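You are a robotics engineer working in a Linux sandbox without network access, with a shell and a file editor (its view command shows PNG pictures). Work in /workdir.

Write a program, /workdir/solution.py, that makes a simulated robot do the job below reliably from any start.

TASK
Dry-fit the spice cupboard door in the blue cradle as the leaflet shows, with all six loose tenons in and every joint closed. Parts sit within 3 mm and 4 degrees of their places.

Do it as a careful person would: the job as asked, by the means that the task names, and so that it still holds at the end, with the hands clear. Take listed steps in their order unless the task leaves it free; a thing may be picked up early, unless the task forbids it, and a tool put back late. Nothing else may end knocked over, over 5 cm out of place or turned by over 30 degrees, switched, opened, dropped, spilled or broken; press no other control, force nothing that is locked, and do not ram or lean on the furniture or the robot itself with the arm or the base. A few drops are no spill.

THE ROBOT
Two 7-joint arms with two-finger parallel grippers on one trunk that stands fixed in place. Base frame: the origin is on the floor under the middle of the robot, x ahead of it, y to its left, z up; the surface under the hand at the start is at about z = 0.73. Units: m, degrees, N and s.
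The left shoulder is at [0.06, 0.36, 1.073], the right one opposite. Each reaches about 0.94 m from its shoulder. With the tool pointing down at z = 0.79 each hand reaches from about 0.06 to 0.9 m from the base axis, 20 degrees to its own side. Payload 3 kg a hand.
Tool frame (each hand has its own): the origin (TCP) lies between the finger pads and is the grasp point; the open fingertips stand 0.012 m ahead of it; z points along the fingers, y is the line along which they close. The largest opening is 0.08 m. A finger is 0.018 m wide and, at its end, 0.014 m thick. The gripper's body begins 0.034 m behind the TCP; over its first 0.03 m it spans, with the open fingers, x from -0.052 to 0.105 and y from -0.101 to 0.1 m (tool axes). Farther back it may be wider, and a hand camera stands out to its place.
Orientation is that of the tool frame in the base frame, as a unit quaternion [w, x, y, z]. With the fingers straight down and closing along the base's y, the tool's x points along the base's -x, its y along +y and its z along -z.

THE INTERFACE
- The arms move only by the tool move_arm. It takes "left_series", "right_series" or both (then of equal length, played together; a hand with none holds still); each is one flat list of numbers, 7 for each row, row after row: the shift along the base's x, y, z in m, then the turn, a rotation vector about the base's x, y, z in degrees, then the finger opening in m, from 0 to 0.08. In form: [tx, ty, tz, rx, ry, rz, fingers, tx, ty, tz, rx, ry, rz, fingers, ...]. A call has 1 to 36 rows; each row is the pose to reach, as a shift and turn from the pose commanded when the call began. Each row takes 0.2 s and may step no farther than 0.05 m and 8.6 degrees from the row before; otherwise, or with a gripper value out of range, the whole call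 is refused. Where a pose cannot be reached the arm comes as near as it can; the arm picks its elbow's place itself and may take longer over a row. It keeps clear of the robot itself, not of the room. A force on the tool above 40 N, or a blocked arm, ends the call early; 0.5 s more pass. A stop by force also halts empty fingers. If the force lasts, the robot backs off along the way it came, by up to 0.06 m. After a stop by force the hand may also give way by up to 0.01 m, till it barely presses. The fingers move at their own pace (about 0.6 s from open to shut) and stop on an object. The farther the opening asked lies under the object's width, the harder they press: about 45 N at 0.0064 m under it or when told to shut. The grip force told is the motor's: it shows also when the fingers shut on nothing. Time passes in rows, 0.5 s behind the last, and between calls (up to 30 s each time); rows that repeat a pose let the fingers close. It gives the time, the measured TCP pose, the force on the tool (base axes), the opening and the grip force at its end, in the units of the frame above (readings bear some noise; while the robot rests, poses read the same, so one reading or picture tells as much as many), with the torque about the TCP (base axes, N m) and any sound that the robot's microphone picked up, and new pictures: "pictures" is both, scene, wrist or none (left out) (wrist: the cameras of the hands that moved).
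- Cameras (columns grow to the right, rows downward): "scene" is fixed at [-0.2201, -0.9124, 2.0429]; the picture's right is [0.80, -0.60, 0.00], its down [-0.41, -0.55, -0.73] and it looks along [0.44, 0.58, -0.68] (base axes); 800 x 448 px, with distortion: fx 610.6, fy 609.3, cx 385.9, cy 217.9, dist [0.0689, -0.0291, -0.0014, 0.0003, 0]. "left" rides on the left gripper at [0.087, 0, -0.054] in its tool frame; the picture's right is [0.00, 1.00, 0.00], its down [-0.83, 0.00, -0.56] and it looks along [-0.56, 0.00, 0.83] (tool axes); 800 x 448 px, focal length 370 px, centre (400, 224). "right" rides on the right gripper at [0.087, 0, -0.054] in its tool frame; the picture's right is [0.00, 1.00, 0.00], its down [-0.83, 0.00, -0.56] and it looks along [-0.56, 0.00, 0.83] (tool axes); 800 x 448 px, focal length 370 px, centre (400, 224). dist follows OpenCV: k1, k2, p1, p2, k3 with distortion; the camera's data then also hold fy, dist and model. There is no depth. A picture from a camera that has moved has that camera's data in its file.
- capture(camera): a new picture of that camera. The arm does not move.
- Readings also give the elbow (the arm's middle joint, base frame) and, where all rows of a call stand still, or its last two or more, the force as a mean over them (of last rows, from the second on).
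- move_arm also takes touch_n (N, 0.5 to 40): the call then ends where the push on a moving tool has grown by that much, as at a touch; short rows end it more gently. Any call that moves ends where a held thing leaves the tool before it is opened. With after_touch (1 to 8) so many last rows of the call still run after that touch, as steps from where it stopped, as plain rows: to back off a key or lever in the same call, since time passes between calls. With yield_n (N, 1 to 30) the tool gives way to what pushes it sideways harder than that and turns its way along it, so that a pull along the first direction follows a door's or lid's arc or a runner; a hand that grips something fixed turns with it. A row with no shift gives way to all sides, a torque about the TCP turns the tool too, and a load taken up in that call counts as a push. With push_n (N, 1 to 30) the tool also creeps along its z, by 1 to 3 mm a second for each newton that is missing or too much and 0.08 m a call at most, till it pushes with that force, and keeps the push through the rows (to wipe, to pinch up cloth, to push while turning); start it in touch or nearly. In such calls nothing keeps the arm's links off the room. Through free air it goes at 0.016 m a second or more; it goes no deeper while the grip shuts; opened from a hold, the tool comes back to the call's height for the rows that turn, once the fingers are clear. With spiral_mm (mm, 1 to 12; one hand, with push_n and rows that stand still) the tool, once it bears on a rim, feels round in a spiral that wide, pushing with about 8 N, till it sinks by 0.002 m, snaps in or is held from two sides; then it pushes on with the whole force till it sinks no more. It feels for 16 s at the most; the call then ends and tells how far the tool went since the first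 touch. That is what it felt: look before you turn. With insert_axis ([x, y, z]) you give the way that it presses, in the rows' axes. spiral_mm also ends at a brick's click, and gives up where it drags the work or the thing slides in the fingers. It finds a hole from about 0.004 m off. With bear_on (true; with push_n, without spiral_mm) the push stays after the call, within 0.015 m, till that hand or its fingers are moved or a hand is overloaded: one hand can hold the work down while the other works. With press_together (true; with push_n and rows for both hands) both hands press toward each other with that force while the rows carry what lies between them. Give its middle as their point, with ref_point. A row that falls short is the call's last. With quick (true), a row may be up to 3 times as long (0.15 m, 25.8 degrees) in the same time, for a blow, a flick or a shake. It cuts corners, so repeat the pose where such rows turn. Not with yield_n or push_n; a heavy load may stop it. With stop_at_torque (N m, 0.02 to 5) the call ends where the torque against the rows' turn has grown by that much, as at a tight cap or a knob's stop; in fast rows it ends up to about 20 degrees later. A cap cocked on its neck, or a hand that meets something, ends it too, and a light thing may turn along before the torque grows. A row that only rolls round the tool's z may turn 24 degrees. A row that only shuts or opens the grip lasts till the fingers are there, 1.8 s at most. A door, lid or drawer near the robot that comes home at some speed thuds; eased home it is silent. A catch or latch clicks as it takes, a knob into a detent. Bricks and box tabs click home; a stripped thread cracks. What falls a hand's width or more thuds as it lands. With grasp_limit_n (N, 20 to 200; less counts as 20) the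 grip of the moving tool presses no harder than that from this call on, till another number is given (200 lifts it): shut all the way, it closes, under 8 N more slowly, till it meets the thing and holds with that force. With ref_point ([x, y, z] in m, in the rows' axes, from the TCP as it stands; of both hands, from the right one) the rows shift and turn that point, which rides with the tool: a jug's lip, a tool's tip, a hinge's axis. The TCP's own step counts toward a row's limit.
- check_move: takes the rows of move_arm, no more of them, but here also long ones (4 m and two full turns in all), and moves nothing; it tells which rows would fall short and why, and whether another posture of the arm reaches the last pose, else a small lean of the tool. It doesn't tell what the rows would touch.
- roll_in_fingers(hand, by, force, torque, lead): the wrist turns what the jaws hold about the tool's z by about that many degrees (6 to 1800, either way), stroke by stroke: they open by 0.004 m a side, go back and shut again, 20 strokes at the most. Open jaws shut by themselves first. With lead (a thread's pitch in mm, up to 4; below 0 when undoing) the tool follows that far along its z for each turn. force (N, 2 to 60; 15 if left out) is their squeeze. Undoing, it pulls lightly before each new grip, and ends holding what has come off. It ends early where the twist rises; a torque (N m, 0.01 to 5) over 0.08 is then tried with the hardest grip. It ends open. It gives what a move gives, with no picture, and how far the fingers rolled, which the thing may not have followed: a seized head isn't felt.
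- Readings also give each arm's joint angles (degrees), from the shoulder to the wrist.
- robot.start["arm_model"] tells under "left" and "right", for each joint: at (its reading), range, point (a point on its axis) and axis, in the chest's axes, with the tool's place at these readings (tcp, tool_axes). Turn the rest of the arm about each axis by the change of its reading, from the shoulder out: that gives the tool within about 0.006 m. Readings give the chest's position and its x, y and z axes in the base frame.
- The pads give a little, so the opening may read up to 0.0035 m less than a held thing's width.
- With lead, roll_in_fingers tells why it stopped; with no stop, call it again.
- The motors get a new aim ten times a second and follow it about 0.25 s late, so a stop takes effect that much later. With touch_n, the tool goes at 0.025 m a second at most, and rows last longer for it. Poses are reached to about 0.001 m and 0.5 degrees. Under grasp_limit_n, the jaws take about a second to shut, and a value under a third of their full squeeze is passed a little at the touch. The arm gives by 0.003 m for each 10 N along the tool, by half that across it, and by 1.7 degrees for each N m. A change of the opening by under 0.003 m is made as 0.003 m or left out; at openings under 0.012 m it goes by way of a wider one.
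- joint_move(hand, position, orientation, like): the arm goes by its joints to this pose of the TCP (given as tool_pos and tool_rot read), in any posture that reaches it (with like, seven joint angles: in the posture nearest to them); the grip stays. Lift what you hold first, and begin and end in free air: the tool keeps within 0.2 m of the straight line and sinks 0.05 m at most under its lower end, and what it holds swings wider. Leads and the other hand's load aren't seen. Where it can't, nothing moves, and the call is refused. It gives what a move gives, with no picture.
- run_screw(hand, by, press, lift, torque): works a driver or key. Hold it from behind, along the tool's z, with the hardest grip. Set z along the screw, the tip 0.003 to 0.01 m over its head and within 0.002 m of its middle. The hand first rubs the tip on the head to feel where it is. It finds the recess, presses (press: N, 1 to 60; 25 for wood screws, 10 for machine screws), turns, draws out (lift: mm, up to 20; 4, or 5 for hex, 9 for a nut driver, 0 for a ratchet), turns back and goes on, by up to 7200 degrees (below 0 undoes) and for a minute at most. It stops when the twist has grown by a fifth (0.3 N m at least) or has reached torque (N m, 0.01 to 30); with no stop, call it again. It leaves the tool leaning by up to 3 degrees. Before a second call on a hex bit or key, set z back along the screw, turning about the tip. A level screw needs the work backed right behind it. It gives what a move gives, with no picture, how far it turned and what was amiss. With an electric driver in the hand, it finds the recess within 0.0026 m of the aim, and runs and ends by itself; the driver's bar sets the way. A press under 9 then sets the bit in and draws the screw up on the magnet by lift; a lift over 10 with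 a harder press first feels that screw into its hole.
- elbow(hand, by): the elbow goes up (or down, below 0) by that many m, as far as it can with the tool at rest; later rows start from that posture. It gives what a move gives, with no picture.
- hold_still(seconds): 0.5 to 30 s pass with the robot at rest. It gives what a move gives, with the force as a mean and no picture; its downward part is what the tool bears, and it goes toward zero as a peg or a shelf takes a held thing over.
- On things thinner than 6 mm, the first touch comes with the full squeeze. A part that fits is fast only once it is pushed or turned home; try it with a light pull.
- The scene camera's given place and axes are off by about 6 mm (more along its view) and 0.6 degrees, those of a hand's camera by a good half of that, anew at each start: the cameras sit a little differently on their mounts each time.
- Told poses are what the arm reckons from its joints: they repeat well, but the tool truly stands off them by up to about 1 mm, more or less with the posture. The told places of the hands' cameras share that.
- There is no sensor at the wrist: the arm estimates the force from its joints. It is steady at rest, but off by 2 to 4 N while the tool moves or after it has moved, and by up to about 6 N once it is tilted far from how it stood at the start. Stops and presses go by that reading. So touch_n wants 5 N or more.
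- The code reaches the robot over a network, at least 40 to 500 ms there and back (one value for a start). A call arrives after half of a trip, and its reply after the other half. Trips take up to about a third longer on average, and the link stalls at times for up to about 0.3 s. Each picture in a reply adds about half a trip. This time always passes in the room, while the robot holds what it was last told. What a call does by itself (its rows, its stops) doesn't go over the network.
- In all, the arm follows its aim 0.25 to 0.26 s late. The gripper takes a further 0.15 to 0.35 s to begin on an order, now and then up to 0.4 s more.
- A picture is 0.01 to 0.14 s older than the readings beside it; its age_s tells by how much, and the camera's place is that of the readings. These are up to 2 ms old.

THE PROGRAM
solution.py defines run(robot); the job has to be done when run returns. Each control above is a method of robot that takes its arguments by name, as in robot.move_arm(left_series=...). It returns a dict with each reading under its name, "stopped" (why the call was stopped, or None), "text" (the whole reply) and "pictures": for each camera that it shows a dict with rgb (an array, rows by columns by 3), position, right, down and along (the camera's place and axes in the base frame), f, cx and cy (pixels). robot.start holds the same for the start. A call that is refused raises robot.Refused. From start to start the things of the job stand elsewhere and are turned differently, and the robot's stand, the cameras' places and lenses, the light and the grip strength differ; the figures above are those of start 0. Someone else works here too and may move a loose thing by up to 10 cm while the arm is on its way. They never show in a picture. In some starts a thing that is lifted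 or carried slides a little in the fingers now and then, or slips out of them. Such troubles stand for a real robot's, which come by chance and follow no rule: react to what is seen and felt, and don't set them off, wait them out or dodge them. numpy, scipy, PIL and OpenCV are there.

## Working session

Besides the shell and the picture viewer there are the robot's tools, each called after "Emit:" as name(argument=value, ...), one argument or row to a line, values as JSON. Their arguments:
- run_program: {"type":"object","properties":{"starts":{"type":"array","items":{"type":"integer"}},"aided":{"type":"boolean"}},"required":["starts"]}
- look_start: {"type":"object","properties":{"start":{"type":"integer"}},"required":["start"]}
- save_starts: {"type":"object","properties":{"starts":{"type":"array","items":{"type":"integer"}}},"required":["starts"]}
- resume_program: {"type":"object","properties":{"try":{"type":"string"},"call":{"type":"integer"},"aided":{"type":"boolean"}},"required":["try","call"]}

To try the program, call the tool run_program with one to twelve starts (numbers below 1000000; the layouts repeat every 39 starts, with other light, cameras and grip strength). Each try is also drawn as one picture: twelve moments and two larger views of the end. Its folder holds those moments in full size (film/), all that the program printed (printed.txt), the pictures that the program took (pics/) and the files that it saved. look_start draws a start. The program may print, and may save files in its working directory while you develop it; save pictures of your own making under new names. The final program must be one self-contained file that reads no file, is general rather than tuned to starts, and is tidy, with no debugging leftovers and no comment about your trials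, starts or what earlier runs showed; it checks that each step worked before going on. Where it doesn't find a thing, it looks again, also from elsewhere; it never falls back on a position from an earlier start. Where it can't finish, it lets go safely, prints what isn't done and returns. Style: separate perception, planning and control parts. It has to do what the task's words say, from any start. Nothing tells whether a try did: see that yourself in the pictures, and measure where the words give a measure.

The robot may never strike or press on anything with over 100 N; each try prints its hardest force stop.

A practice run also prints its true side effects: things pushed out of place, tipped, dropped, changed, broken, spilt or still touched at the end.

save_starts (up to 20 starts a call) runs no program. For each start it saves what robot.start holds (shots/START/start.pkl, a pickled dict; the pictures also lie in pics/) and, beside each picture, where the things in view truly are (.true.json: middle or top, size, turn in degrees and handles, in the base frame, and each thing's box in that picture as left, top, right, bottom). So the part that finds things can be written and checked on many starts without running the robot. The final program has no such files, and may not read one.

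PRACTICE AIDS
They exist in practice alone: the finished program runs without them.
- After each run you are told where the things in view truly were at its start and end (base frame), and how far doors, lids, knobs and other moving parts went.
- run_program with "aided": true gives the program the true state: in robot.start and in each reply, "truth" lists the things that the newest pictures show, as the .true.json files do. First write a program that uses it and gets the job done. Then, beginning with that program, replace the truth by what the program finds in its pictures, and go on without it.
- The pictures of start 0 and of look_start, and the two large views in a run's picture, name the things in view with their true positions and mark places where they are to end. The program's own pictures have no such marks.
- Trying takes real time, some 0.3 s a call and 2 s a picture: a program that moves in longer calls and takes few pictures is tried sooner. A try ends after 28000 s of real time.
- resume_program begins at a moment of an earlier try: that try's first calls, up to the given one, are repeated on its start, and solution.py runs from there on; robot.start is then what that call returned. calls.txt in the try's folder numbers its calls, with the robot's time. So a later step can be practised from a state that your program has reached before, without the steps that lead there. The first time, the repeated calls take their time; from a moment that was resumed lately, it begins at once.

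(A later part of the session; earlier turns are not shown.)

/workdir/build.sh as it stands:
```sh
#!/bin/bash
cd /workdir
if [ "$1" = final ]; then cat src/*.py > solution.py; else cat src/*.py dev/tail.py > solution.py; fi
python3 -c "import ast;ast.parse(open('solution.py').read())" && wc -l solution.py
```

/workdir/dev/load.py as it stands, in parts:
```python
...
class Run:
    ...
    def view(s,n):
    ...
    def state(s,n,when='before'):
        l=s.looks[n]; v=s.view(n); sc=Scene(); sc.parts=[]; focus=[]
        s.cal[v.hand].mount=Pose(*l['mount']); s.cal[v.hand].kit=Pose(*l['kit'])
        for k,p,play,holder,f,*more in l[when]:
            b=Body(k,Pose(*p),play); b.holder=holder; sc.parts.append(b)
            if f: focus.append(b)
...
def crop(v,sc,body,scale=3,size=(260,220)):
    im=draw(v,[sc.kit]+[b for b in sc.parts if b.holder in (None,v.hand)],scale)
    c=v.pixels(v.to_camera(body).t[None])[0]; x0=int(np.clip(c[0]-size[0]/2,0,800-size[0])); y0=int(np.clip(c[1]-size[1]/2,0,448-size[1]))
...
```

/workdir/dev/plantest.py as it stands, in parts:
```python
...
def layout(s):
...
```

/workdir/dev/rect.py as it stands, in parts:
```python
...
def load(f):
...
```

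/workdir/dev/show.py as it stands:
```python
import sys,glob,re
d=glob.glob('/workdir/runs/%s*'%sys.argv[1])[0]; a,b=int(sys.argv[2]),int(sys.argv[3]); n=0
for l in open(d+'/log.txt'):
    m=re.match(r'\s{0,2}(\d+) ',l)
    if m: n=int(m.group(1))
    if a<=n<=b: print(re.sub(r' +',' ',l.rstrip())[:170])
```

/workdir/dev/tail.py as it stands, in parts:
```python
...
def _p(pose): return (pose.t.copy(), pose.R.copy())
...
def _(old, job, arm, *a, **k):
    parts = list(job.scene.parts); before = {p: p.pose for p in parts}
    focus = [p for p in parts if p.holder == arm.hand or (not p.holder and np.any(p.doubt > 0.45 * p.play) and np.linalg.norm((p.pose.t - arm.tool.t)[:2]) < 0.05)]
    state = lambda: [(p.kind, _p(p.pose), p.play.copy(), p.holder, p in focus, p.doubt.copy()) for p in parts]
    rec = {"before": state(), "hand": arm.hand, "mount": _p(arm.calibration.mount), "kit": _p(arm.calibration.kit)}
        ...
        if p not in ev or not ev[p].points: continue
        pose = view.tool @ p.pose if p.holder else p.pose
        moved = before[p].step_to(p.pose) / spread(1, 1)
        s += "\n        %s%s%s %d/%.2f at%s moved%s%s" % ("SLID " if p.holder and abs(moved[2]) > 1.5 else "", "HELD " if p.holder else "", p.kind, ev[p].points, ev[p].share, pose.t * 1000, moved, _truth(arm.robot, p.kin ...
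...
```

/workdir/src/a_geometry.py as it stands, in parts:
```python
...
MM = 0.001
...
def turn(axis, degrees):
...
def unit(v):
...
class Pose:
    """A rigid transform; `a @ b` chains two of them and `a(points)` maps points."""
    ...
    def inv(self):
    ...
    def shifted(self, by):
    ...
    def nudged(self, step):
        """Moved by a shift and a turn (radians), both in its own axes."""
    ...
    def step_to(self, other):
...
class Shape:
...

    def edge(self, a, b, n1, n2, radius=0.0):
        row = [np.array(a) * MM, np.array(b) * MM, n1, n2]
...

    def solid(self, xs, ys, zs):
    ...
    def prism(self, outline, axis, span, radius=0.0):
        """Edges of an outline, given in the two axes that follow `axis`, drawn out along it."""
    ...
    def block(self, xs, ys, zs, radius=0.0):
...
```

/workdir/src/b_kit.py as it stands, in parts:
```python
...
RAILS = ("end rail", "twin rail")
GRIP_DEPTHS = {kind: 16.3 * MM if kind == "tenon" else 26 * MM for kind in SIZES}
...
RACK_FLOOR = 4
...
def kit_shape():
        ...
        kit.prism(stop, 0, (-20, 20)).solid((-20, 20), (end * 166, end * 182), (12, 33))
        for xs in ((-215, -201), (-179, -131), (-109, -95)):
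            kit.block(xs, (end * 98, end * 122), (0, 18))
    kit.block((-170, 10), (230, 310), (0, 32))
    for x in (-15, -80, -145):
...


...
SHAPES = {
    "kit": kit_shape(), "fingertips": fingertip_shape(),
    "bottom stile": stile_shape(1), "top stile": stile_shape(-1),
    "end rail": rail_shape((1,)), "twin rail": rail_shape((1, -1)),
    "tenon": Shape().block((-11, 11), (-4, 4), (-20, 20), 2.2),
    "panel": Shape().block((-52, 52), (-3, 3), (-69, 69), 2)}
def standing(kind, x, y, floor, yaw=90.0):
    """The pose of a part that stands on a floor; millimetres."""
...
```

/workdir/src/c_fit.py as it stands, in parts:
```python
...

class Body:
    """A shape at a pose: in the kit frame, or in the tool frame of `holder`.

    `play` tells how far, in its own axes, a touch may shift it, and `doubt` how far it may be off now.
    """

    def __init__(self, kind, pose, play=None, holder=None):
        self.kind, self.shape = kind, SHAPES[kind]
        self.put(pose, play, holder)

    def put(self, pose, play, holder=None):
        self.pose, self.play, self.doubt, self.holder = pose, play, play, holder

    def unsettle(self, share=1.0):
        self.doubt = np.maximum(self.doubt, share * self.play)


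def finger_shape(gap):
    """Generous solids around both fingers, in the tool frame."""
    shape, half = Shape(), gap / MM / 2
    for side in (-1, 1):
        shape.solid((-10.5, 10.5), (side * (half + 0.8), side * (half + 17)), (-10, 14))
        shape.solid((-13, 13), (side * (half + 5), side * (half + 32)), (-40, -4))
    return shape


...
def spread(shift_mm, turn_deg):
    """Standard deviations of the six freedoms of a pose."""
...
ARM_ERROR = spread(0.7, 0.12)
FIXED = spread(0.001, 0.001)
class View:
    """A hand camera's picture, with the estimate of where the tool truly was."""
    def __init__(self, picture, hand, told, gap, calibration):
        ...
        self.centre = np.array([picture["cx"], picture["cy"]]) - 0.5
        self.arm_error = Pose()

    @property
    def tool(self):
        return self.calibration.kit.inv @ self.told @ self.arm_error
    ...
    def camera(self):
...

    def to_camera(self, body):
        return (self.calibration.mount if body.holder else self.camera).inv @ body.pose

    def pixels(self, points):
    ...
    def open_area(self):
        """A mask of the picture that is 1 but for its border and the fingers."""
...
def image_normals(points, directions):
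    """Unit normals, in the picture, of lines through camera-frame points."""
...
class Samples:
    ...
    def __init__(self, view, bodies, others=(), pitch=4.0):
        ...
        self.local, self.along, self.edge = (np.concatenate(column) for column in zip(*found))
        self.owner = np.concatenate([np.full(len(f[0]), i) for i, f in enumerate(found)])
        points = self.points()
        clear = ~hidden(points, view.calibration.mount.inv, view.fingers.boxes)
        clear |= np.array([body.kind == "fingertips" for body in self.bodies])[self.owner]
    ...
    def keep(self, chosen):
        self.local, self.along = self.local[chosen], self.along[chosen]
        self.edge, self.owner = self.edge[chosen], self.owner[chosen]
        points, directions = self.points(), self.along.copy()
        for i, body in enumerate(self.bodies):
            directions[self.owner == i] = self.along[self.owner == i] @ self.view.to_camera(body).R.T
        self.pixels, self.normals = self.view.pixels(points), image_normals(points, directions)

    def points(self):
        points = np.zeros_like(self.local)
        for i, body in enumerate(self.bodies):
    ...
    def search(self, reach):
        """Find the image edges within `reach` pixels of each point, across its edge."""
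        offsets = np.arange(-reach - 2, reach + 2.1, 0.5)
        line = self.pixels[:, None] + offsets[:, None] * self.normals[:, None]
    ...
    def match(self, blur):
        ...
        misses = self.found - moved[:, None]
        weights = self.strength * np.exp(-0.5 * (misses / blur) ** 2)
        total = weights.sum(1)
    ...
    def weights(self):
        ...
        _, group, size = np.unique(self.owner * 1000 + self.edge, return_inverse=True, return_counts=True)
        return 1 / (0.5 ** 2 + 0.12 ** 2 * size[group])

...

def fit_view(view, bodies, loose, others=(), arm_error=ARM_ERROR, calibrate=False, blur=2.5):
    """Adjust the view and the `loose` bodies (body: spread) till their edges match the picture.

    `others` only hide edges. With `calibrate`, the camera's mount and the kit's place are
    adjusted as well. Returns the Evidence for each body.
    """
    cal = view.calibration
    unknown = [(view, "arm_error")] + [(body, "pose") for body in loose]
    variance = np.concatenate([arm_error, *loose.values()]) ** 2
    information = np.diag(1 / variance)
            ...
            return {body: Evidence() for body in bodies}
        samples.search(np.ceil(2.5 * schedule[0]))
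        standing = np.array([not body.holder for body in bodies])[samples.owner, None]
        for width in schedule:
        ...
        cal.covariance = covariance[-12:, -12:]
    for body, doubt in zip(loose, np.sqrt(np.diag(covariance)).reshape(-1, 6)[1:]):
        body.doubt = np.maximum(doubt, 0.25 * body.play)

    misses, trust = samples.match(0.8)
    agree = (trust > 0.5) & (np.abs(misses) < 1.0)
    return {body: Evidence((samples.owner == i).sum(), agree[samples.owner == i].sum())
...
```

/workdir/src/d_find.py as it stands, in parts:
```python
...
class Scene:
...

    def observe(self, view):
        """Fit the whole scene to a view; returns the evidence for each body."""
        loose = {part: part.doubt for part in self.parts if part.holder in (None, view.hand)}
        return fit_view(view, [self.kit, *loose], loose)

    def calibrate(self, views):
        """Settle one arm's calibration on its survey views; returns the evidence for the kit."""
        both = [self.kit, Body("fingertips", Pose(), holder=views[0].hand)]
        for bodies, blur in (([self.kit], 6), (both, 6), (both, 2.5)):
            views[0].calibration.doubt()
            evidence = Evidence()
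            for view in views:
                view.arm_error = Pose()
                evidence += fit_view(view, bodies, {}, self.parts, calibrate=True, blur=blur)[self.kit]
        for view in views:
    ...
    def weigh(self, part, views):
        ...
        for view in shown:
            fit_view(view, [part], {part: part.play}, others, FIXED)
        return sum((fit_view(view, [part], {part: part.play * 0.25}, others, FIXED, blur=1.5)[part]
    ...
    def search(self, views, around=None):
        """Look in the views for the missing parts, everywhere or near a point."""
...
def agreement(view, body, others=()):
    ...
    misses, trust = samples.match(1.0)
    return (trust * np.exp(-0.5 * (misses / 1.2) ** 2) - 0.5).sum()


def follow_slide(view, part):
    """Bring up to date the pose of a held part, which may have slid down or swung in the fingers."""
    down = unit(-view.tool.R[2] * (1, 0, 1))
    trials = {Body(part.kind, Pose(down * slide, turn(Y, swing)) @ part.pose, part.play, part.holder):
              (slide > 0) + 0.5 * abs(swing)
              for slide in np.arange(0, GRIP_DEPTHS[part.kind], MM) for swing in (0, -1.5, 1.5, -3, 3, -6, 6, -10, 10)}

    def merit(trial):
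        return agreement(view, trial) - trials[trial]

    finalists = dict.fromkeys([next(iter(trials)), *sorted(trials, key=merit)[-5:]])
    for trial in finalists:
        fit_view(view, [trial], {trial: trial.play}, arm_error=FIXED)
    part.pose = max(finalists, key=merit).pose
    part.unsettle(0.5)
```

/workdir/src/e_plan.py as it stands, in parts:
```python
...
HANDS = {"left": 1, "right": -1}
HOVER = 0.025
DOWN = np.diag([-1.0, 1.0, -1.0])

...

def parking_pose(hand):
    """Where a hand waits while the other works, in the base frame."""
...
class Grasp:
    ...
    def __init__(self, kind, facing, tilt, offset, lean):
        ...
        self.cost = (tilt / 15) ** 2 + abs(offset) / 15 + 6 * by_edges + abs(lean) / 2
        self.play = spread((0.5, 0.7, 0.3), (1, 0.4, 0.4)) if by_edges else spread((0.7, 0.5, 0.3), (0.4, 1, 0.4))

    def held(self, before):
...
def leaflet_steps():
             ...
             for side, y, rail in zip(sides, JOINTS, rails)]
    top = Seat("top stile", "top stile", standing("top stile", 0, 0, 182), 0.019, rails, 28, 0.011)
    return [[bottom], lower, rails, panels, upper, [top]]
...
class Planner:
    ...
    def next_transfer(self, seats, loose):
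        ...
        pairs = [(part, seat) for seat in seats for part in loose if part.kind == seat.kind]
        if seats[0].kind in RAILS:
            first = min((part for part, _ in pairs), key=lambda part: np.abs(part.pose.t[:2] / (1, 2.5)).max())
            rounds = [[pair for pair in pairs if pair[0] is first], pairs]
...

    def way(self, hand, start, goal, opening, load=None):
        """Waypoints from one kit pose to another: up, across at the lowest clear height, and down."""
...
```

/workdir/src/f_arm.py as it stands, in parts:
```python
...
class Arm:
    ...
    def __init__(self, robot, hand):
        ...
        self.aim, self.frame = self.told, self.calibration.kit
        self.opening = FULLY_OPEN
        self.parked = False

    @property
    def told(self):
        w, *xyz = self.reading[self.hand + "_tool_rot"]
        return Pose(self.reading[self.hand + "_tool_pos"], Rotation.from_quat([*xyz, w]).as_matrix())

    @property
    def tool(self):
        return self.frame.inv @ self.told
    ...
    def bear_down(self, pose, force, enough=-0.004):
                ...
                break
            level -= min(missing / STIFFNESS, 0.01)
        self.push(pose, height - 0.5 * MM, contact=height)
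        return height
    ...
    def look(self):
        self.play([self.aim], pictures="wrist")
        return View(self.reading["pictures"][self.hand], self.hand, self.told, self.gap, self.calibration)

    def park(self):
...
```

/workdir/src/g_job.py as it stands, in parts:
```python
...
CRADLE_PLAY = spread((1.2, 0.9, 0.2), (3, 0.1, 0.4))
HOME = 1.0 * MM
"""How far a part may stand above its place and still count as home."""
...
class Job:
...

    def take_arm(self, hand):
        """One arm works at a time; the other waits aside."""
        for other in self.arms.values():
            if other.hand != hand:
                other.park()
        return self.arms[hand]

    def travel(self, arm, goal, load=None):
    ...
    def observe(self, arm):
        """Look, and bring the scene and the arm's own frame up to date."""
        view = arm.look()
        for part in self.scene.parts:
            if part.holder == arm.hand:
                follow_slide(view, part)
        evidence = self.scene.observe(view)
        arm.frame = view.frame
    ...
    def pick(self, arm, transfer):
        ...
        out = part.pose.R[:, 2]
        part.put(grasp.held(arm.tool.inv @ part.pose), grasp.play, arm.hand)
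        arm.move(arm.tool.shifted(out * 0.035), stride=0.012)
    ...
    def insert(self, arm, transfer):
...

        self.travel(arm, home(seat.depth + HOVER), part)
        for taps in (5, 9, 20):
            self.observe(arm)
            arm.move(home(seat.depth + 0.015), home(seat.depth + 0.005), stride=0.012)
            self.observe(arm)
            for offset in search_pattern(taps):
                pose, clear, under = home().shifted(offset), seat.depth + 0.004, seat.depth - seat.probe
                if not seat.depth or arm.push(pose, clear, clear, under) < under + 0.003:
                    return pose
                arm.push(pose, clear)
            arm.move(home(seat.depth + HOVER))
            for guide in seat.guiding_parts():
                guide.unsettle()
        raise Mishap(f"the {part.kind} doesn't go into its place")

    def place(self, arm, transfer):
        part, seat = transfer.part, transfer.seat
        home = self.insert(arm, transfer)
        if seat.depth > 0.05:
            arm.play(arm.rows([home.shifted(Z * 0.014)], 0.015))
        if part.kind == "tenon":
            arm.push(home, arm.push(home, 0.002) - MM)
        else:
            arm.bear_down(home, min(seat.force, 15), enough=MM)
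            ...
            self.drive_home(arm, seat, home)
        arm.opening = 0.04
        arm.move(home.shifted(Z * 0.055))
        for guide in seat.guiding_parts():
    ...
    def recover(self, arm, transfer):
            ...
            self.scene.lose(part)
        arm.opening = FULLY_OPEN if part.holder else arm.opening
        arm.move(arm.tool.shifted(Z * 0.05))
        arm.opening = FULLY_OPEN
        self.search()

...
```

View /workdir/v/a.png

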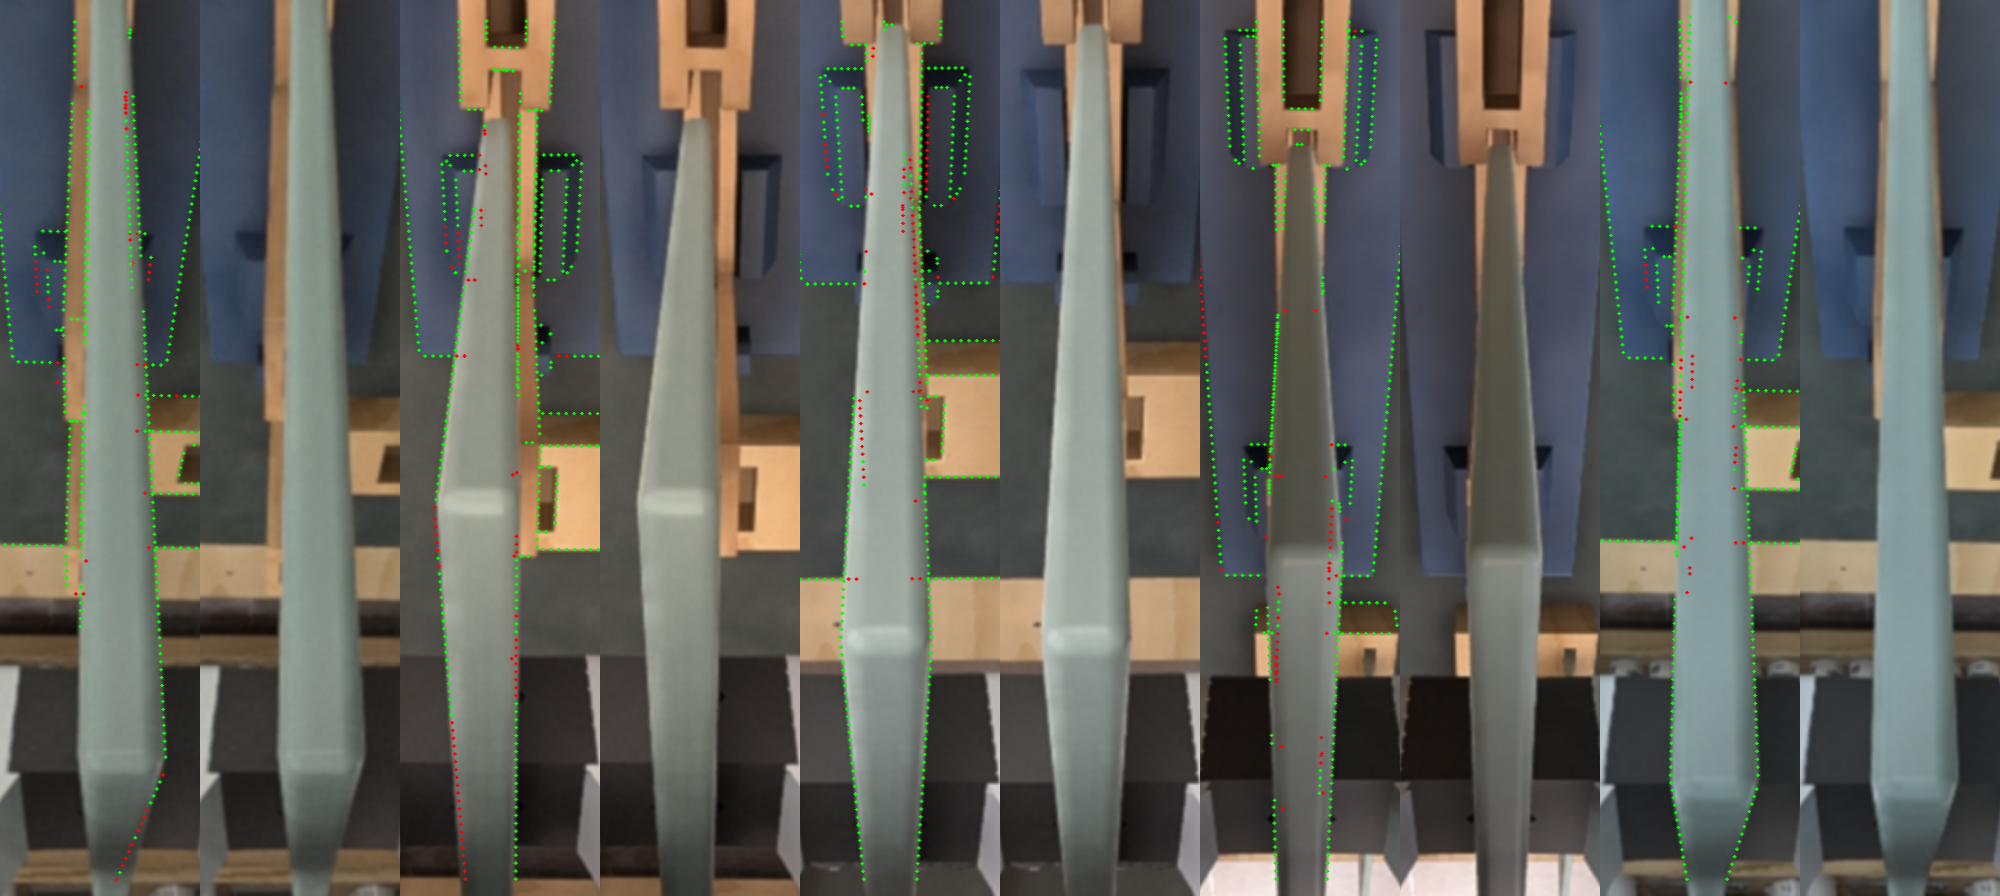

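```bash
cd /workdir && python3 dev/show.py 013_start103 26 70 | cut -c1-170 | grep -v push | head -32; ls runs/013_start103/film | head -20; sed -n '66,70p' runs/013_start103/calls.txt | cut -c1-200
```

```text
 28 calibrated right 6 views 5809/0.90 mount [ 1.8 -1.4 4.3 0. -0.1 -0.1] kit [735.8 10. 739.6] [ 0. 0. -0.1] arm mean [ 0.1 0. -0. ] sd [0.3 0.2 0.5]
 28 search 13s [('end rail', [-221.0, 306.0, 62.0], 22, 0), ('twin rail', [106.0, 120.0, 62.0], 68, 0), ('end rail', [95.0, 202.0, 62.0], -159, 0)] missing [] leaflet [17
 29 === bottom stile at [-190.2 -0.1] -> bottom stile [0. 0.] by left grasp [180. -10. 0.] [0. 0. 9.9] open 42 cost 0.4 clock 84.9 real 88
 31 look l tcp[-190.7 -0.1 81. ] arm[-0.1 -0.9 0.2] kit 569/0.95
 bottom stile 437/1.00 at[-191. 0.5 26.8] moved[ 0.6 0.9 0.2 -0. 0. 0.1] err[-1. 0.5 0.8] yaw+0 tilt0
 33 look l tcp[-190.6 0.8 37.1] arm[-0.2 -0.1 0.2] kit 113/0.99
 bottom stile 457/0.57 at[-190.3 0.4 26.9] moved[-0. -0.7 0.1 -0.2 0.1 -0. ] err[-0.3 0.4 0.9] yaw+0 tilt0
 35 grip 0 gap 19.9 force 39.7
 38 look l tcp[ 0.7 0.9 93.5] arm[ 0.1 0.5 -0.2] kit 341/0.99
 HELD bottom stile 459/0.92 at[ 0.6 1.2 83.9] moved[ 0.8 0.1 0.2 0.4 -0.1 -0. ] err[-0.4 1.2 0.9] yaw+0 tilt0
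 40 look l tcp[-0.1 0.2 73.1] arm[ 0.3 0.4 -0.2] kit 273/0.97
 HELD bottom stile 459/0.92 at[-0.1 0.5 63.5] moved[0. 0. 0. 0. 0. 0.] err[-0.1 0.5 0.5] yaw+0 tilt0
 44 grip 32 gap 31.9 force 0.1
 46 grip 0 gap 0.0 force 30.8
 49 PRESSED bottom stile proud -0.3
 51 look l tcp[ 0.2 -1.1 98.5] arm[ 0.1 0.5 -0.1] kit 563/0.92
 bottom stile 423/1.00 at[ 0.3 -0.7 34.7] moved[-0.7 -0.3 0.2 0. 0. 0. ] err[0.3 0.3 0.7] yaw+0 tilt0
 51 === twin rail at [106. 120.1] -> a free spot [-40. 360.] by left grasp [-90. -10. 0.] [ 0. 0. 49.9] open 70 cost 7.8 clock 123.4 real 146
 53 look l tcp[106.8 120.1 157.3] arm[-1.1 0.4 0.1] kit 239/0.95
 twin rail 279/0.99 at[105.9 120. 62.7] moved[-0.1 0.1 0.4 0.2 0. 0. ] err[0.9 0. 0.7] yaw-1 tilt0
 55 look l tcp[105.3 119.9 112.3] arm[-0.7 -0.1 0. ] kit 299/0.99
 twin rail 183/0.98 at[105.6 119.6 62.8] moved[-0.5 0.1 0. -0.1 -0. -0.1] err[ 0.6 -0.4 0.8] yaw-1 tilt0
 57 grip 0 gap 48.0 force 40.5
 60 look l tcp[-39.9 359.4 138.3] arm[-0.6 -0.5 0.1] kit 692/0.96
 HELD twin rail 225/1.00 at[-39.9 359.3 88.1] moved[-0.2 0.1 0.4 0.2 0.2 -0.1] err[0.1 0.3 1.1] yaw-0 tilt0
 62 look l tcp[-39.8 360. 117.5] arm[-0.6 -0.1 0.4] kit 682/0.98
 HELD twin rail 184/1.00 at[-39.4 360.3 66.9] moved[ 0. -0. -0.4 -0.1 -0. 0.2] err[ 0.6 0.3 -0.1] yaw+0 tilt0
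 65 grip 60 gap 60.0 force 0.0
 67 look l tcp[-40.8 359.8 168.4] arm[-0.1 -0.4 0.1] kit 642/0.92
 twin rail 259/0.24 at[-39.9 360. 62.5] moved[ 0. -0.1 0. 0. -0. -0.9] err[ 1.1 0. -50.5] yaw-1 tilt0
 67 === tenon at [-180. -245.] -> lower left tenon [ 0. 141.] by left grasp [180. 0. 0.] [ 0. 0. 15.7] open 30 cost 1.3 clock 152.8 real 199
 68 MISHAP the left hand has met something
00_0s.png
01_27s.png
02_43s.png
03_67s.png
04_95s.png
05_128s.png
06_150s.png
07_188s.png
08_237s.png
09_299s.png
10_353s.png
11_434s.png
66 151.8 s move_arm
67 152.8 s move_arm
68 158.4 s move_arm
69 160.1 s move_arm
70 161.6 s move_arm
```

View /workdir/runs/013_start103/film.png

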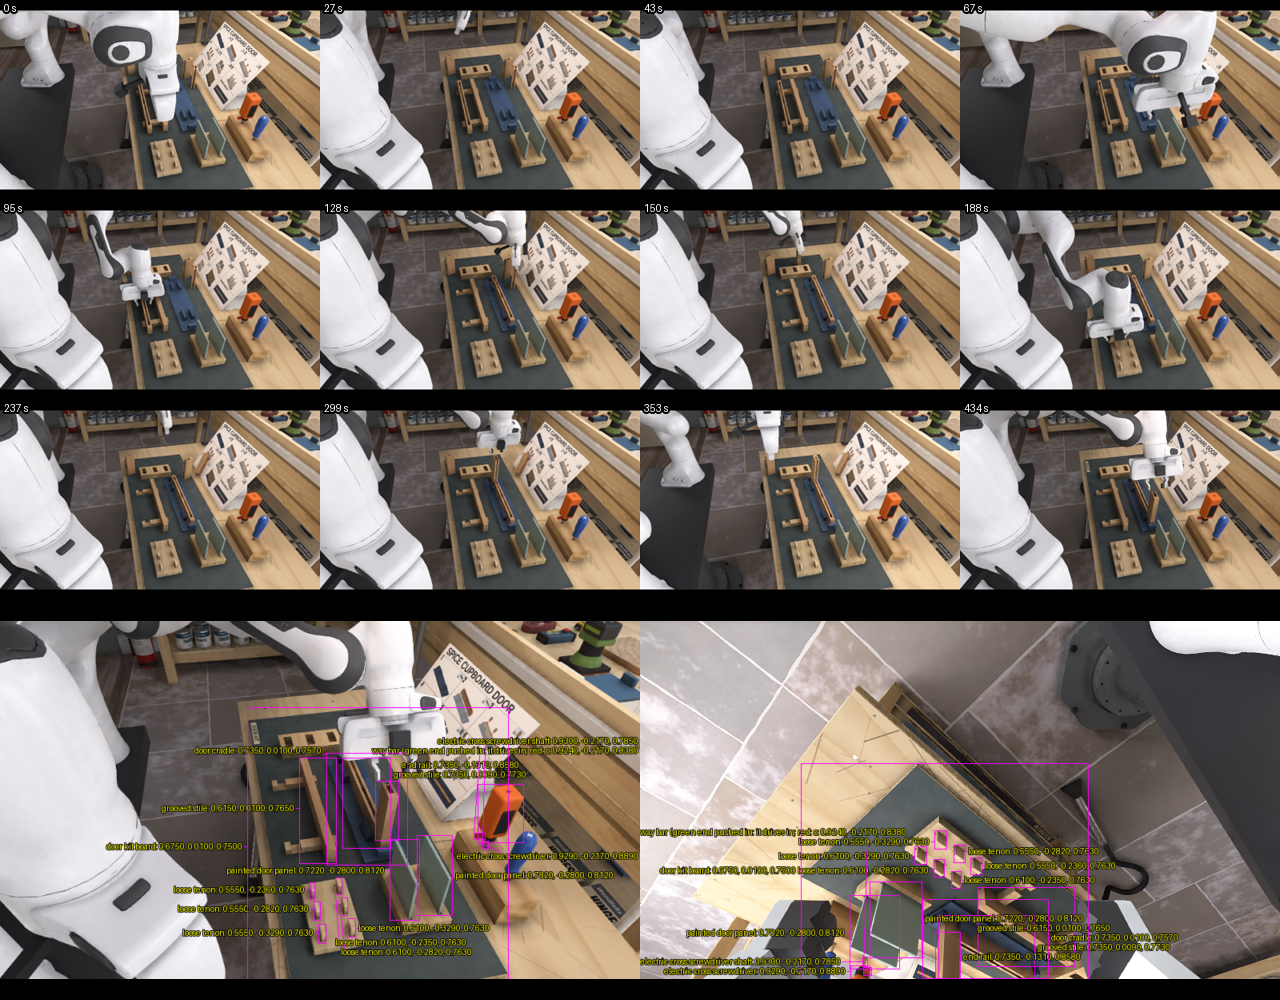

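```bash
cd /workdir && cat > /tmp/a.py <<'EOF'
exec(open('/workdir/dev/load.py').read())
r=Run('013_start105'); out=[]
for n,l in r.looks.items():
    v,sc,f=r.state(n,'after')
    for y in (-0.11,0.11):
        p=v.camera.inv(np.array([[-0.155,y,0.009]])); px=v.pixels(p)[0]
        if p[0,2]>0.03 and 110<px[0]<690 and 60<px[1]<388 and v.open_area()[int(px[1]),int(px[0])]: out.append((np.linalg.norm(p),n,y))
out.sort(); print(out[:8]); ims=[]
for d,n,y in [out[0],out[2],out[5]]:
    v,sc,f=r.state(n,'after'); b=Body('tenon',Pose((-0.155,y,0.009))); 
    im=crop(v,sc,b,3,(300,120)); ims.append(im)
cv2.imwrite('/workdir/v/a.png',np.vstack(ims))
EOF
python3 /tmp/a.py
```

```text
[(np.float64(0.2233425337261752), 210, 0.11), (np.float64(0.2363178318820551), 30, 0.11), (np.float64(0.23671296322324623), 364, 0.11), (np.float64(0.25245202923771276), 83, 0.11), (np.float64(0.25544223910135144), 294, -0.11), (np.float64(0.25751119141413564), 208, 0.11), (np.float64(0.28675607072285825), 51, 0.11), (np.float64(0.28731341878746597), 37, 0.11)]
```

View /workdir/v/a.png

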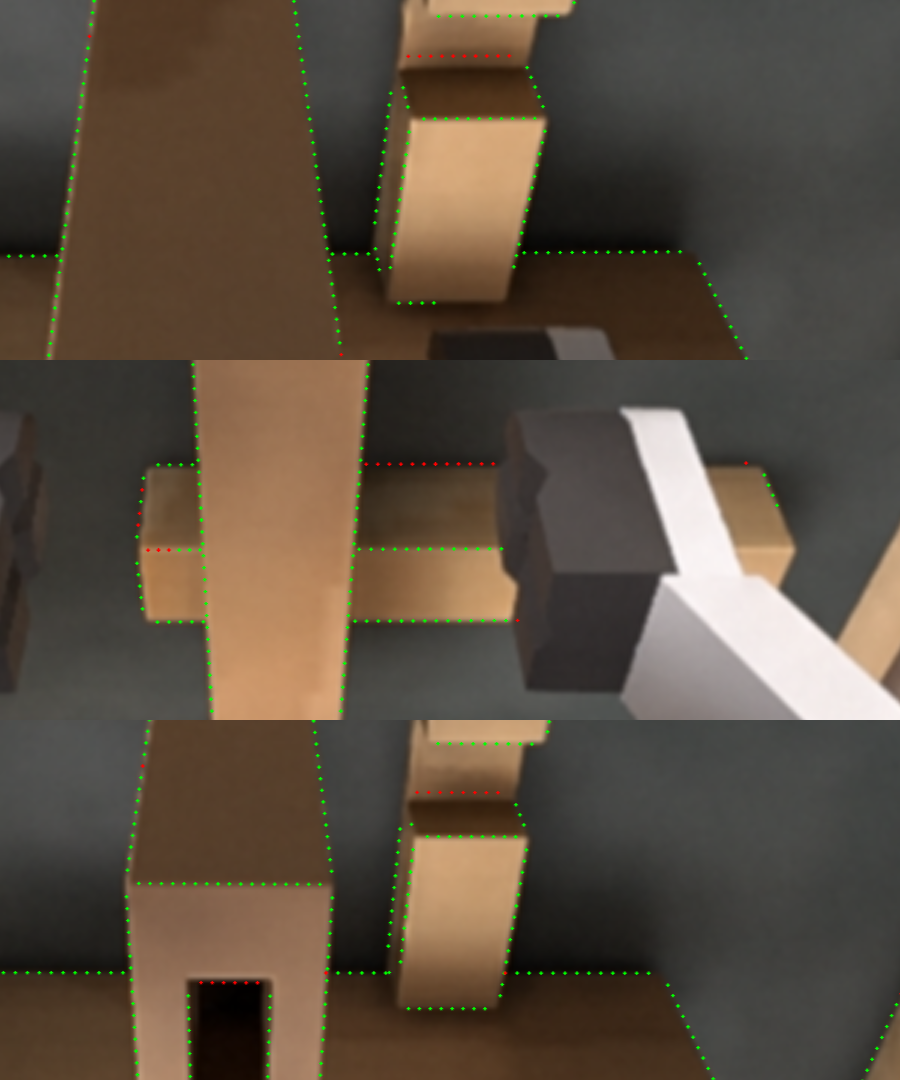

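```bash
cd /workdir && python3 dev/show.py 013_start106 83 90 | cut -c1-120 | grep push; python3 - <<'EOF'
def sub(f, old, new, count=1):
    s=open(f).read(); assert s.count(old)>=1, (f, old); open(f,'w').write(s.replace(old,new,count))
def between(f, a, b, new):
    s=open(f).read(); i=s.index(a); j=s.index(b,i) if b else len(s); open(f,'w').write(s[:i]+new+s[j:])
A,B,C,D,E,F,G=['src/'+n+'.py' for n in 'a_geometry b_kit c_fit d_find e_plan f_arm g_job'.split()]
sub(A,'''    def edge(self, a, b, n1''','''    @property
    def vagueness(self):
        """How far from its place each edge may appear: rounded ones, and feet in their own shadow, the most."""
        foot = (np.abs(self.edges[:, :2, 2]).max(1) < 1.5 * MM) & (self.edges[:, 2:, 2].min(1) < -0.9)
        return 0.04 * MM + 0.12 * self.radii + 0.5 * MM * foot

    def edge(self, a, b, n1''')
sub(B,'''        for xs in ((-215, -201), (-179, -131), (-109, -95)):
            kit.block(xs, (end * 98, end * 122), (0, 18))
''','''        teeth = ((-215, -201), (-179, -131), (-109, -95))
        comb = [(z, x) for left, right in teeth for z, x in ((RACK_FLOOR, left), (18, left), (18, right), (RACK_FLOOR, right))]
        kit.prism([(0, -215), *comb[1:-1], (0, -95)], 1, (end * 98, end * 122))
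        for xs, top in [((-215, -95), RACK_FLOOR)] + [(xs, 18) for xs in teeth]:
            kit.solid(xs, (end * 98, end * 122), (0, top))
''')
between(C,'class Body:','def finger_shape','''class Body:
    """A shape at a pose: in the kit frame, or in the tool frame of the arm that is its `holder`.

    `play` tells how far, in its own axes, a touch may shift it, and `doubt` how far it may be off now.
    """

    def __init__(self, kind, pose, play=None, holder=None):
        self.kind, self.shape = kind, SHAPES[kind]
        self.put(pose, play, holder)

    def put(self, pose, play, holder=None):
        self.pose, self.play, self.doubt, self.holder = pose, play, play, holder
        self.as_put = pose

    def unsettle(self, share=1.0):
        self.doubt = np.maximum(self.doubt, share * self.play)

    @property
    def place(self):
        """The pose in the kit frame, also while it is held."""
        return self.holder.tool @ self.pose if self.holder else self.pose


''')
sub(C,'''        self.arm_error = Pose()

    @property
    def tool(self):''','''        self.arm_error, self.doubt = Pose(), ARM_ERROR

    def follow(self, earlier):
        """Start from the arm's error in an earlier view, the more the nearer that was taken."""
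        kept = np.exp(-np.sum((earlier.told.step_to(self.told) / spread(250, 50)) ** 2))
        self.arm_error = Pose().nudged(kept * Pose().step_to(earlier.arm_error))
        self.doubt = np.sqrt((kept * earlier.doubt) ** 2 + (1 - kept ** 2) * ARM_ERROR ** 2 + (0.15 * ARM_ERROR) ** 2)

    @property
    def tool(self):''')
sub(C,'''    def to_camera(self, body):
        return (self.calibration.mount if body.holder else self.camera).inv @ body.pose
''','''    def carries(self, body):
        return body.holder is not None and body.holder.hand == self.hand

    def to_camera(self, body):
        return self.calibration.mount.inv @ body.pose if self.carries(body) else self.camera.inv @ body.place
''')
sub(C,'''        self.owner = np.concatenate([np.full(len(f[0]), i) for i, f in enumerate(found)])
''','''        self.owner = np.concatenate([np.full(len(f[0]), i) for i, f in enumerate(found)])
        self.vagueness = np.concatenate([body.shape.vagueness[f[2]] for body, f in zip(self.bodies, found)])
''')
sub(C,'''        self.edge, self.owner = self.edge[chosen], self.owner[chosen]
''','''        self.edge, self.owner, self.vagueness = self.edge[chosen], self.owner[chosen], self.vagueness[chosen]
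''')
sub(C,'''        self.pixels, self.normals = self.view.pixels(points), image_normals(points, directions)
''','''        self.pixels, self.normals = self.view.pixels(points), image_normals(points, directions)
        self.scale = self.view.focal / points[:, 2]
        self.zoom = np.clip(0.13 / points[:, 2], 1, 2.5)
''')
sub(C,'''        """Find the image edges within `reach` pixels of each point, across its edge."""
        offsets''','''        """Find the image edges within `reach` pixels of each point, across its edge; more for near points."""
        reach = np.ceil(reach * self.zoom.max())
        offsets''')
sub(C,'np.exp(-0.5 * (misses / blur) ** 2)','np.exp(-0.5 * (misses / (blur * self.zoom[:, None])) ** 2)')
sub(C,'return 1 / (0.5 ** 2 + 0.12 ** 2 * size[group])','return 1 / (0.5 ** 2 + (0.1 ** 2 + (self.vagueness * self.scale) ** 2) * size[group])')
sub(C,'def fit_view(view, bodies, loose, others=(), arm_error=ARM_ERROR, calibrate=False, blur=2.5):','def fit_view(view, bodies, loose, others=(), steady=False, calibrate=False, blur=2.5):')
sub(C,'''    `others` only hide edges. With `calibrate`, the camera's mount and the kit's place are
    adjusted as well. Returns the Evidence for each body.
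''','''    `others` only hide edges. A `steady` view is left as it is. With `calibrate`, the camera's
    mount and the kit's place are adjusted as well. Returns the Evidence for each body.
''')
sub(C,'np.concatenate([arm_error, *loose.values()])','np.concatenate([FIXED if steady else view.doubt, *loose.values()])')
sub(C,'samples.search(np.ceil(2.5 * schedule[0]))','samples.search(2.5 * schedule[0])')
sub(C,'[not body.holder for body in bodies]','[not view.carries(body) for body in bodies]')
sub(C,'''    for body, doubt in zip(loose, np.sqrt(np.diag(covariance)).reshape(-1, 6)[1:]):
        body.doubt''','''    doubts = np.sqrt(np.diag(covariance)).reshape(-1, 6)
    view.doubt = view.doubt if steady else doubts[0]
    for body, doubt in zip(loose, doubts[1:]):
        body.doubt''')
sub(C,'(np.abs(misses) < 1.0)','(np.abs(misses) < samples.zoom)')
between(D,'    def observe(self, view):','    def calibrate','''    def observe(self, view):
        """Fit the whole scene to a view; returns the evidence for each body.

        A panel in the camera's own hand shows only its narrow edge, which tells too little.
        """
        edge_on = [part for part in self.parts if part.kind == "panel" and view.carries(part)]
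        for part in self.parts:
            if part.holder and part not in edge_on:
                follow_slide(view, part)
        loose = {part: part.doubt for part in self.parts if part not in edge_on}
        return fit_view(view, [self.kit, *loose], loose, edge_on)

''')
sub(D,'holder=views[0].hand)','holder=views[0])')
sub(D,'''                view.arm_error = Pose()
                evidence''','''                view.arm_error, view.doubt = Pose(), ARM_ERROR
                evidence''')
sub(D,'''        view.arm_error = Pose()
        fit_view(view, [self.kit], {}, self.parts)''','''        view.arm_error, view.doubt = Pose(), ARM_ERROR
        return fit_view(view, [self.kit], {}, self.parts)[self.kit]''')
s=open(D).read().replace('others, FIXED','others, steady=True'); open(D,'w').write(s)
sub(D,'np.exp(-0.5 * (misses / 1.2) ** 2)','np.exp(-0.5 * (misses / (1.2 * samples.zoom)) ** 2)')
between(D,'def follow_slide',None,'''def follow_slide(view, part):
    """Roughly find a held part, which may have slid down or swung in the fingers since they took it."""
    down = unit(-part.holder.tool.R[2] * (1, 0, 1))
    trials = {Body(part.kind, Pose(down * slide, turn(Y, swing)) @ part.as_put, part.play, part.holder):
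              1.5 * (slide > 0) + 0.7 * abs(swing)
              for slide in np.arange(0, GRIP_DEPTHS[part.kind], MM) for swing in (0, -2, 2, -4, 4, -7, 7, -11, 11)}
    starts = {trial: trial.pose for trial in trials}

    def merit(trial):
        return agreement(view, trial) - trials[trial]

    finalists = dict.fromkeys([next(iter(trials)), *sorted(trials, key=merit)[-5:]])
    for trial in finalists:
        fit_view(view, [trial], {trial: trial.play}, steady=True)
    part.pose, part.doubt = starts[max(finalists, key=merit)], part.play
''')
sub(E,'''def parking_pose(hand):''','''def looking_at(target, distance, azimuth, slant):
    """The tool pose from which the hand camera looks at a target, toward `azimuth` and `slant` off the vertical."""
    tool = tool_pose((0, 0, 0), azimuth, min(49 - slant, max(34 - slant, 0)))
    eye = target - distance * (turn(Z, azimuth) @ turn(Y, -slant) @ -Z)
    return tool.shifted(eye - tool(CAMERA_MOUNT))


def parking_pose(hand):''')
sub(E,'DOWN = np.diag','CAMERA_MOUNT = np.array([0.087, 0, -0.054])\nDOWN = np.diag')
sub(E,'''        self.play = spread((0.5, 0.7, 0.3), (1, 0.4, 0.4)) if by_edges else spread((0.7, 0.5, 0.3), (0.4, 1, 0.4))
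''','''        self.play = spread((0.4, 0.8, 0.5), (1, 0.3, 0.3)) if by_edges else spread((0.8, 0.4, 0.5), (0.3, 1, 0.3))
''')
sub(E,'''    def way(self, hand''','''    def watching(self, hand, spot):
        """A pose from which a hand sees the door's face at a spot, well away from the hand that works there."""
        poses = [looking_at(spot, 0.36, -HANDS[hand] * azimuth, 64) for azimuth in (35, 45, 55, 65)]
        too_near = [self.calibrations[hand].kit(pose.t)[0] < 0.33 for pose in poses]
        return poses[np.argmin(self.strain(hand, poses) + 0.5 * np.arange(len(poses)) + 5 * np.array(too_near))]

    def way(self, hand''')
sub(E,'''        if seats[0].kind in RAILS:
''','''        if seats[0].kind in RAILS and pairs:
''')
sub(E,'''    top = Seat("top stile", "top stile", standing("top stile", 0, 0, 182), 0.019, rails, 28, 0.011)''',
      '''    top = Seat("top stile", "top stile", standing("top stile", 0, 0, 182), 0.019, upper, 28, 0.011)''')
sub(F,'''        self.opening = FULLY_OPEN
        self.parked = False
''','''        self.opening = FULLY_OPEN
        self.parked, self.view = False, None
''')
sub(F,'''        return View(self.reading["pictures"][self.hand], self.hand, self.told, self.gap, self.calibration)
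''','''        earlier = self.view
        self.view = View(self.reading["pictures"][self.hand], self.hand, self.told, self.gap, self.calibration)
        if earlier:
            self.view.follow(earlier)
        return self.view
''')
sub(F,'''            level -= min(missing / STIFFNESS, 0.01)
''','''            level -= min(missing / (1.25 * STIFFNESS), 0.009)
''')
sub(G,'''        view = arm.look()
        for part in self.scene.parts:
            if part.holder == arm.hand:
                follow_slide(view, part)
''','''        view = arm.look()
''')
sub(G,'grasp.play, arm.hand)','grasp.play, arm)')
between(G,'        self.travel(arm, home(seat.depth + HOVER), part)','    def place(','''        self.travel(arm, home(seat.depth + HOVER), part)
        self.check_hold(arm, part, seat)
        for offset in search_pattern(16):
            arm.move(home(seat.depth + 0.015), home(seat.depth + 0.005), stride=0.012)
            self.check_hold(arm, part, seat)
            pose, clear, under = home().shifted(offset), seat.depth + 0.004, seat.depth - seat.probe
            if not seat.depth or arm.push(pose, clear, clear, under) < under + 0.003:
                return pose
            arm.push(pose, seat.depth + 0.015)
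            for guide in seat.guiding_parts():
                guide.unsettle(0.5)
        raise Mishap(f"the {part.kind} doesn't go into its place")

    def check_hold(self, arm, part, seat):
        """See how a part lies in the hand over its seat; the other hand looks too at those that hide it."""
        self.observe(arm)
        if part.kind in ("panel", "top stile") and seat.depth:
            watcher = self.other(arm)
            if watcher.parked:
                self.travel(watcher, self.planner.watching(watcher.hand, seat.pose.t * (1, 1, 0) + Z * 0.22))
            self.observe(watcher)

''')
sub(G,'''    def take_arm(self, hand):
        """One arm works at a time; the other waits aside."""
        for other in self.arms.values():
            if other.hand != hand:
                other.park()
        return self.arms[hand]
''','''    def other(self, arm):
        return next(other for other in self.arms.values() if other is not arm)

    def take_arm(self, hand):
        """One arm works at a time; the other waits aside."""
        self.other(self.arms[hand]).park()
        return self.arms[hand]
''')
sub(G,'''        arm.opening = 0.04
        arm.move(home.shifted(Z * 0.055))''','''        arm.opening = max(0.04, transfer.grasp.release)
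        arm.move(home.shifted(Z * 0.055))''')
sub(G,'HOME = 1.0 * MM','HOME = 1.5 * MM')
sub(G,'''        arm.opening = FULLY_OPEN
        self.search()
''','''        arm.opening = FULLY_OPEN
        self.take_arm(arm.hand)
        self.search()
''')
T='dev/tail.py'
sub(T,'if p.holder == arm.hand or','if p.holder or')
sub(T,'p.play.copy(), p.holder, p in focus, p.doubt.copy())','p.play.copy(), p.holder and (p.holder.hand, _p(p.holder.tool), _p(p.as_put)), p in focus, p.doubt.copy())')
sub(T,'pose = view.tool @ p.pose if p.holder else p.pose','pose = p.place')
sub(T,'moved = before[p].step_to(p.pose)','moved = (p.as_put if p.holder else before[p]).step_to(p.pose)')
sub('dev/load.py','b=Body(k,Pose(*p),play); b.holder=holder; sc.parts.append(b)','''b=Body(k,Pose(*p),play); sc.parts.append(b)
            if holder: b.holder=types.SimpleNamespace(hand=holder,tool=v.tool) if isinstance(holder,str) else types.SimpleNamespace(hand=holder[0],tool=Pose(*holder[1]))
            if holder and not isinstance(holder,str): b.as_put=Pose(*holder[2])
            if more: b.doubt=more[0]''')
sub('dev/load.py','import sys,','import types,sys,')
sub('dev/load.py','[b for b in sc.parts if b.holder in (None,v.hand)]','sc.parts')
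EOF
./build.sh; cat > /tmp/a.py <<'EOF'
exec(open('/workdir/dev/load.py').read())
r=Run('013_start100')
for n in sorted(r.looks)[:6]:
    v,sc,f=r.state(n); ev=sc.observe(v); print(n,v.arm_error.t*1000,[(b.kind,ev[b].points,round(ev[b].share,2),b.pose.t*1000) for b in f])
r=Run('013_start101'); v0,sc,f=r.state(373); sc.observe(v0); v=r.view(375); v.follow(v0); f[0].unsettle(); sc.observe(v); print(v0.arm_error.t*1000,v.arm_error.t*1000,v0.doubt*1000,v.doubt*1000)
exec(open('/workdir/dev/plantest.py').read().split("if __name__")[0])
for s in (0,5,3,7,22,28,4):
    org,sc,pl=layout(s); out=[]
    for h in HANDS:
        for y in (-.07,.07):
            p=pl.watching(h,np.array([0,y,.22])); out.append('%s %.1f'%(np.round(p.t+org,2),pl.strain(h,[p])[0]))
    print(s,org[:2],*out)
EOF
python3 /tmp/a.py
```

```text
 83 push 14.5 -> 14.1 off [-0.2 0.2] F[1.3, 0.3, 1.6] at [ 0. -1.]
 84 push 2.0 -> 6.1 off [ 0.7 -0.1] F[-0.2, 0.5, 8.8] at [ 0. -1.]
 85 push 5.1 -> 6.1 off [ 0.3 -0.2] F[1.0, 0.6, 4.2] at [ 0. -1.]
 89 push -3.0 -> 3.9 off [ 0.5 -0.1] F[-0.6, -0.1, 15.2] at [ 0.2 -0.6]
1701 solution.py
29 [-0.08 -1.13 -0.46] [('bottom stile', 437, 0.99, array([-190.85,   -0.05,   26.79]))]
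31 [-0.   -1.73 -0.26] [('bottom stile', 445, 1.0, array([-191.07,    0.7 ,   27.1 ]))]
34 [ 0.06 -0.25 -0.43] [('bottom stile', 438, 0.42, array([-190.06,  139.55,   25.26]))]
37 [-0.24 -1.35 -0.48] [('bottom stile', 437, 0.99, array([-190.82,    0.35,   27.23]))]
39 [ 0.02 -1.39 -0.22] [('bottom stile', 445, 1.0, array([-190.82,    0.67,   27.22]))]
55 [-0.39 -1.36 -0.41] [('bottom stile', 437, 0.99, array([-190.76,   -0.16,   26.85]))]
[-0.3   0.15 -0.29] [-0.29 -0.09 -0.28] [0.19 0.17 0.07 0.91 0.77 0.93] [0.27 0.18 0.07 0.84 0.82 1.02]
0 [0.68 0.06] [0.5  0.12 1.09] 0.0 [0.5  0.26 1.09] 0.0 [ 0.5  -0.14  1.09] 0.0 [0.5  0.   1.09] 0.0
5 [ 0.79 -0.04] [0.6  0.02 1.09] 0.0 [0.6  0.16 1.09] 0.0 [ 0.6  -0.24  1.09] 0.0 [ 0.6  -0.1   1.09] 0.0
3 [0.64 0.16] [0.45 0.22 1.09] 0.0 [0.45 0.36 1.09] 0.0 [ 0.45 -0.04  1.09] 0.0 [0.45 0.1  1.09] 0.0
7 [0.73 0.06] [0.55 0.12 1.09] 0.0 [0.55 0.26 1.09] 0.0 [ 0.55 -0.14  1.09] 0.0 [0.55 0.   1.09] 0.0
22 [0.68 0.16] [0.5  0.22 1.09] 0.0 [0.5  0.36 1.09] 0.0 [ 0.5  -0.04  1.09] 0.0 [0.5  0.1  1.09] 0.0
28 [0.58 0.11] [0.4  0.17 1.09] 0.0 [0.4  0.31 1.09] 0.0 [ 0.4  -0.09  1.09] 0.0 [0.4  0.05 1.09] 0.0
4 [0.73 0.11] [0.55 0.17 1.09] 0.0 [0.55 0.31 1.09] 0.0 [ 0.55 -0.09  1.09] 0.0 [0.55 0.05 1.09] 0.0
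```

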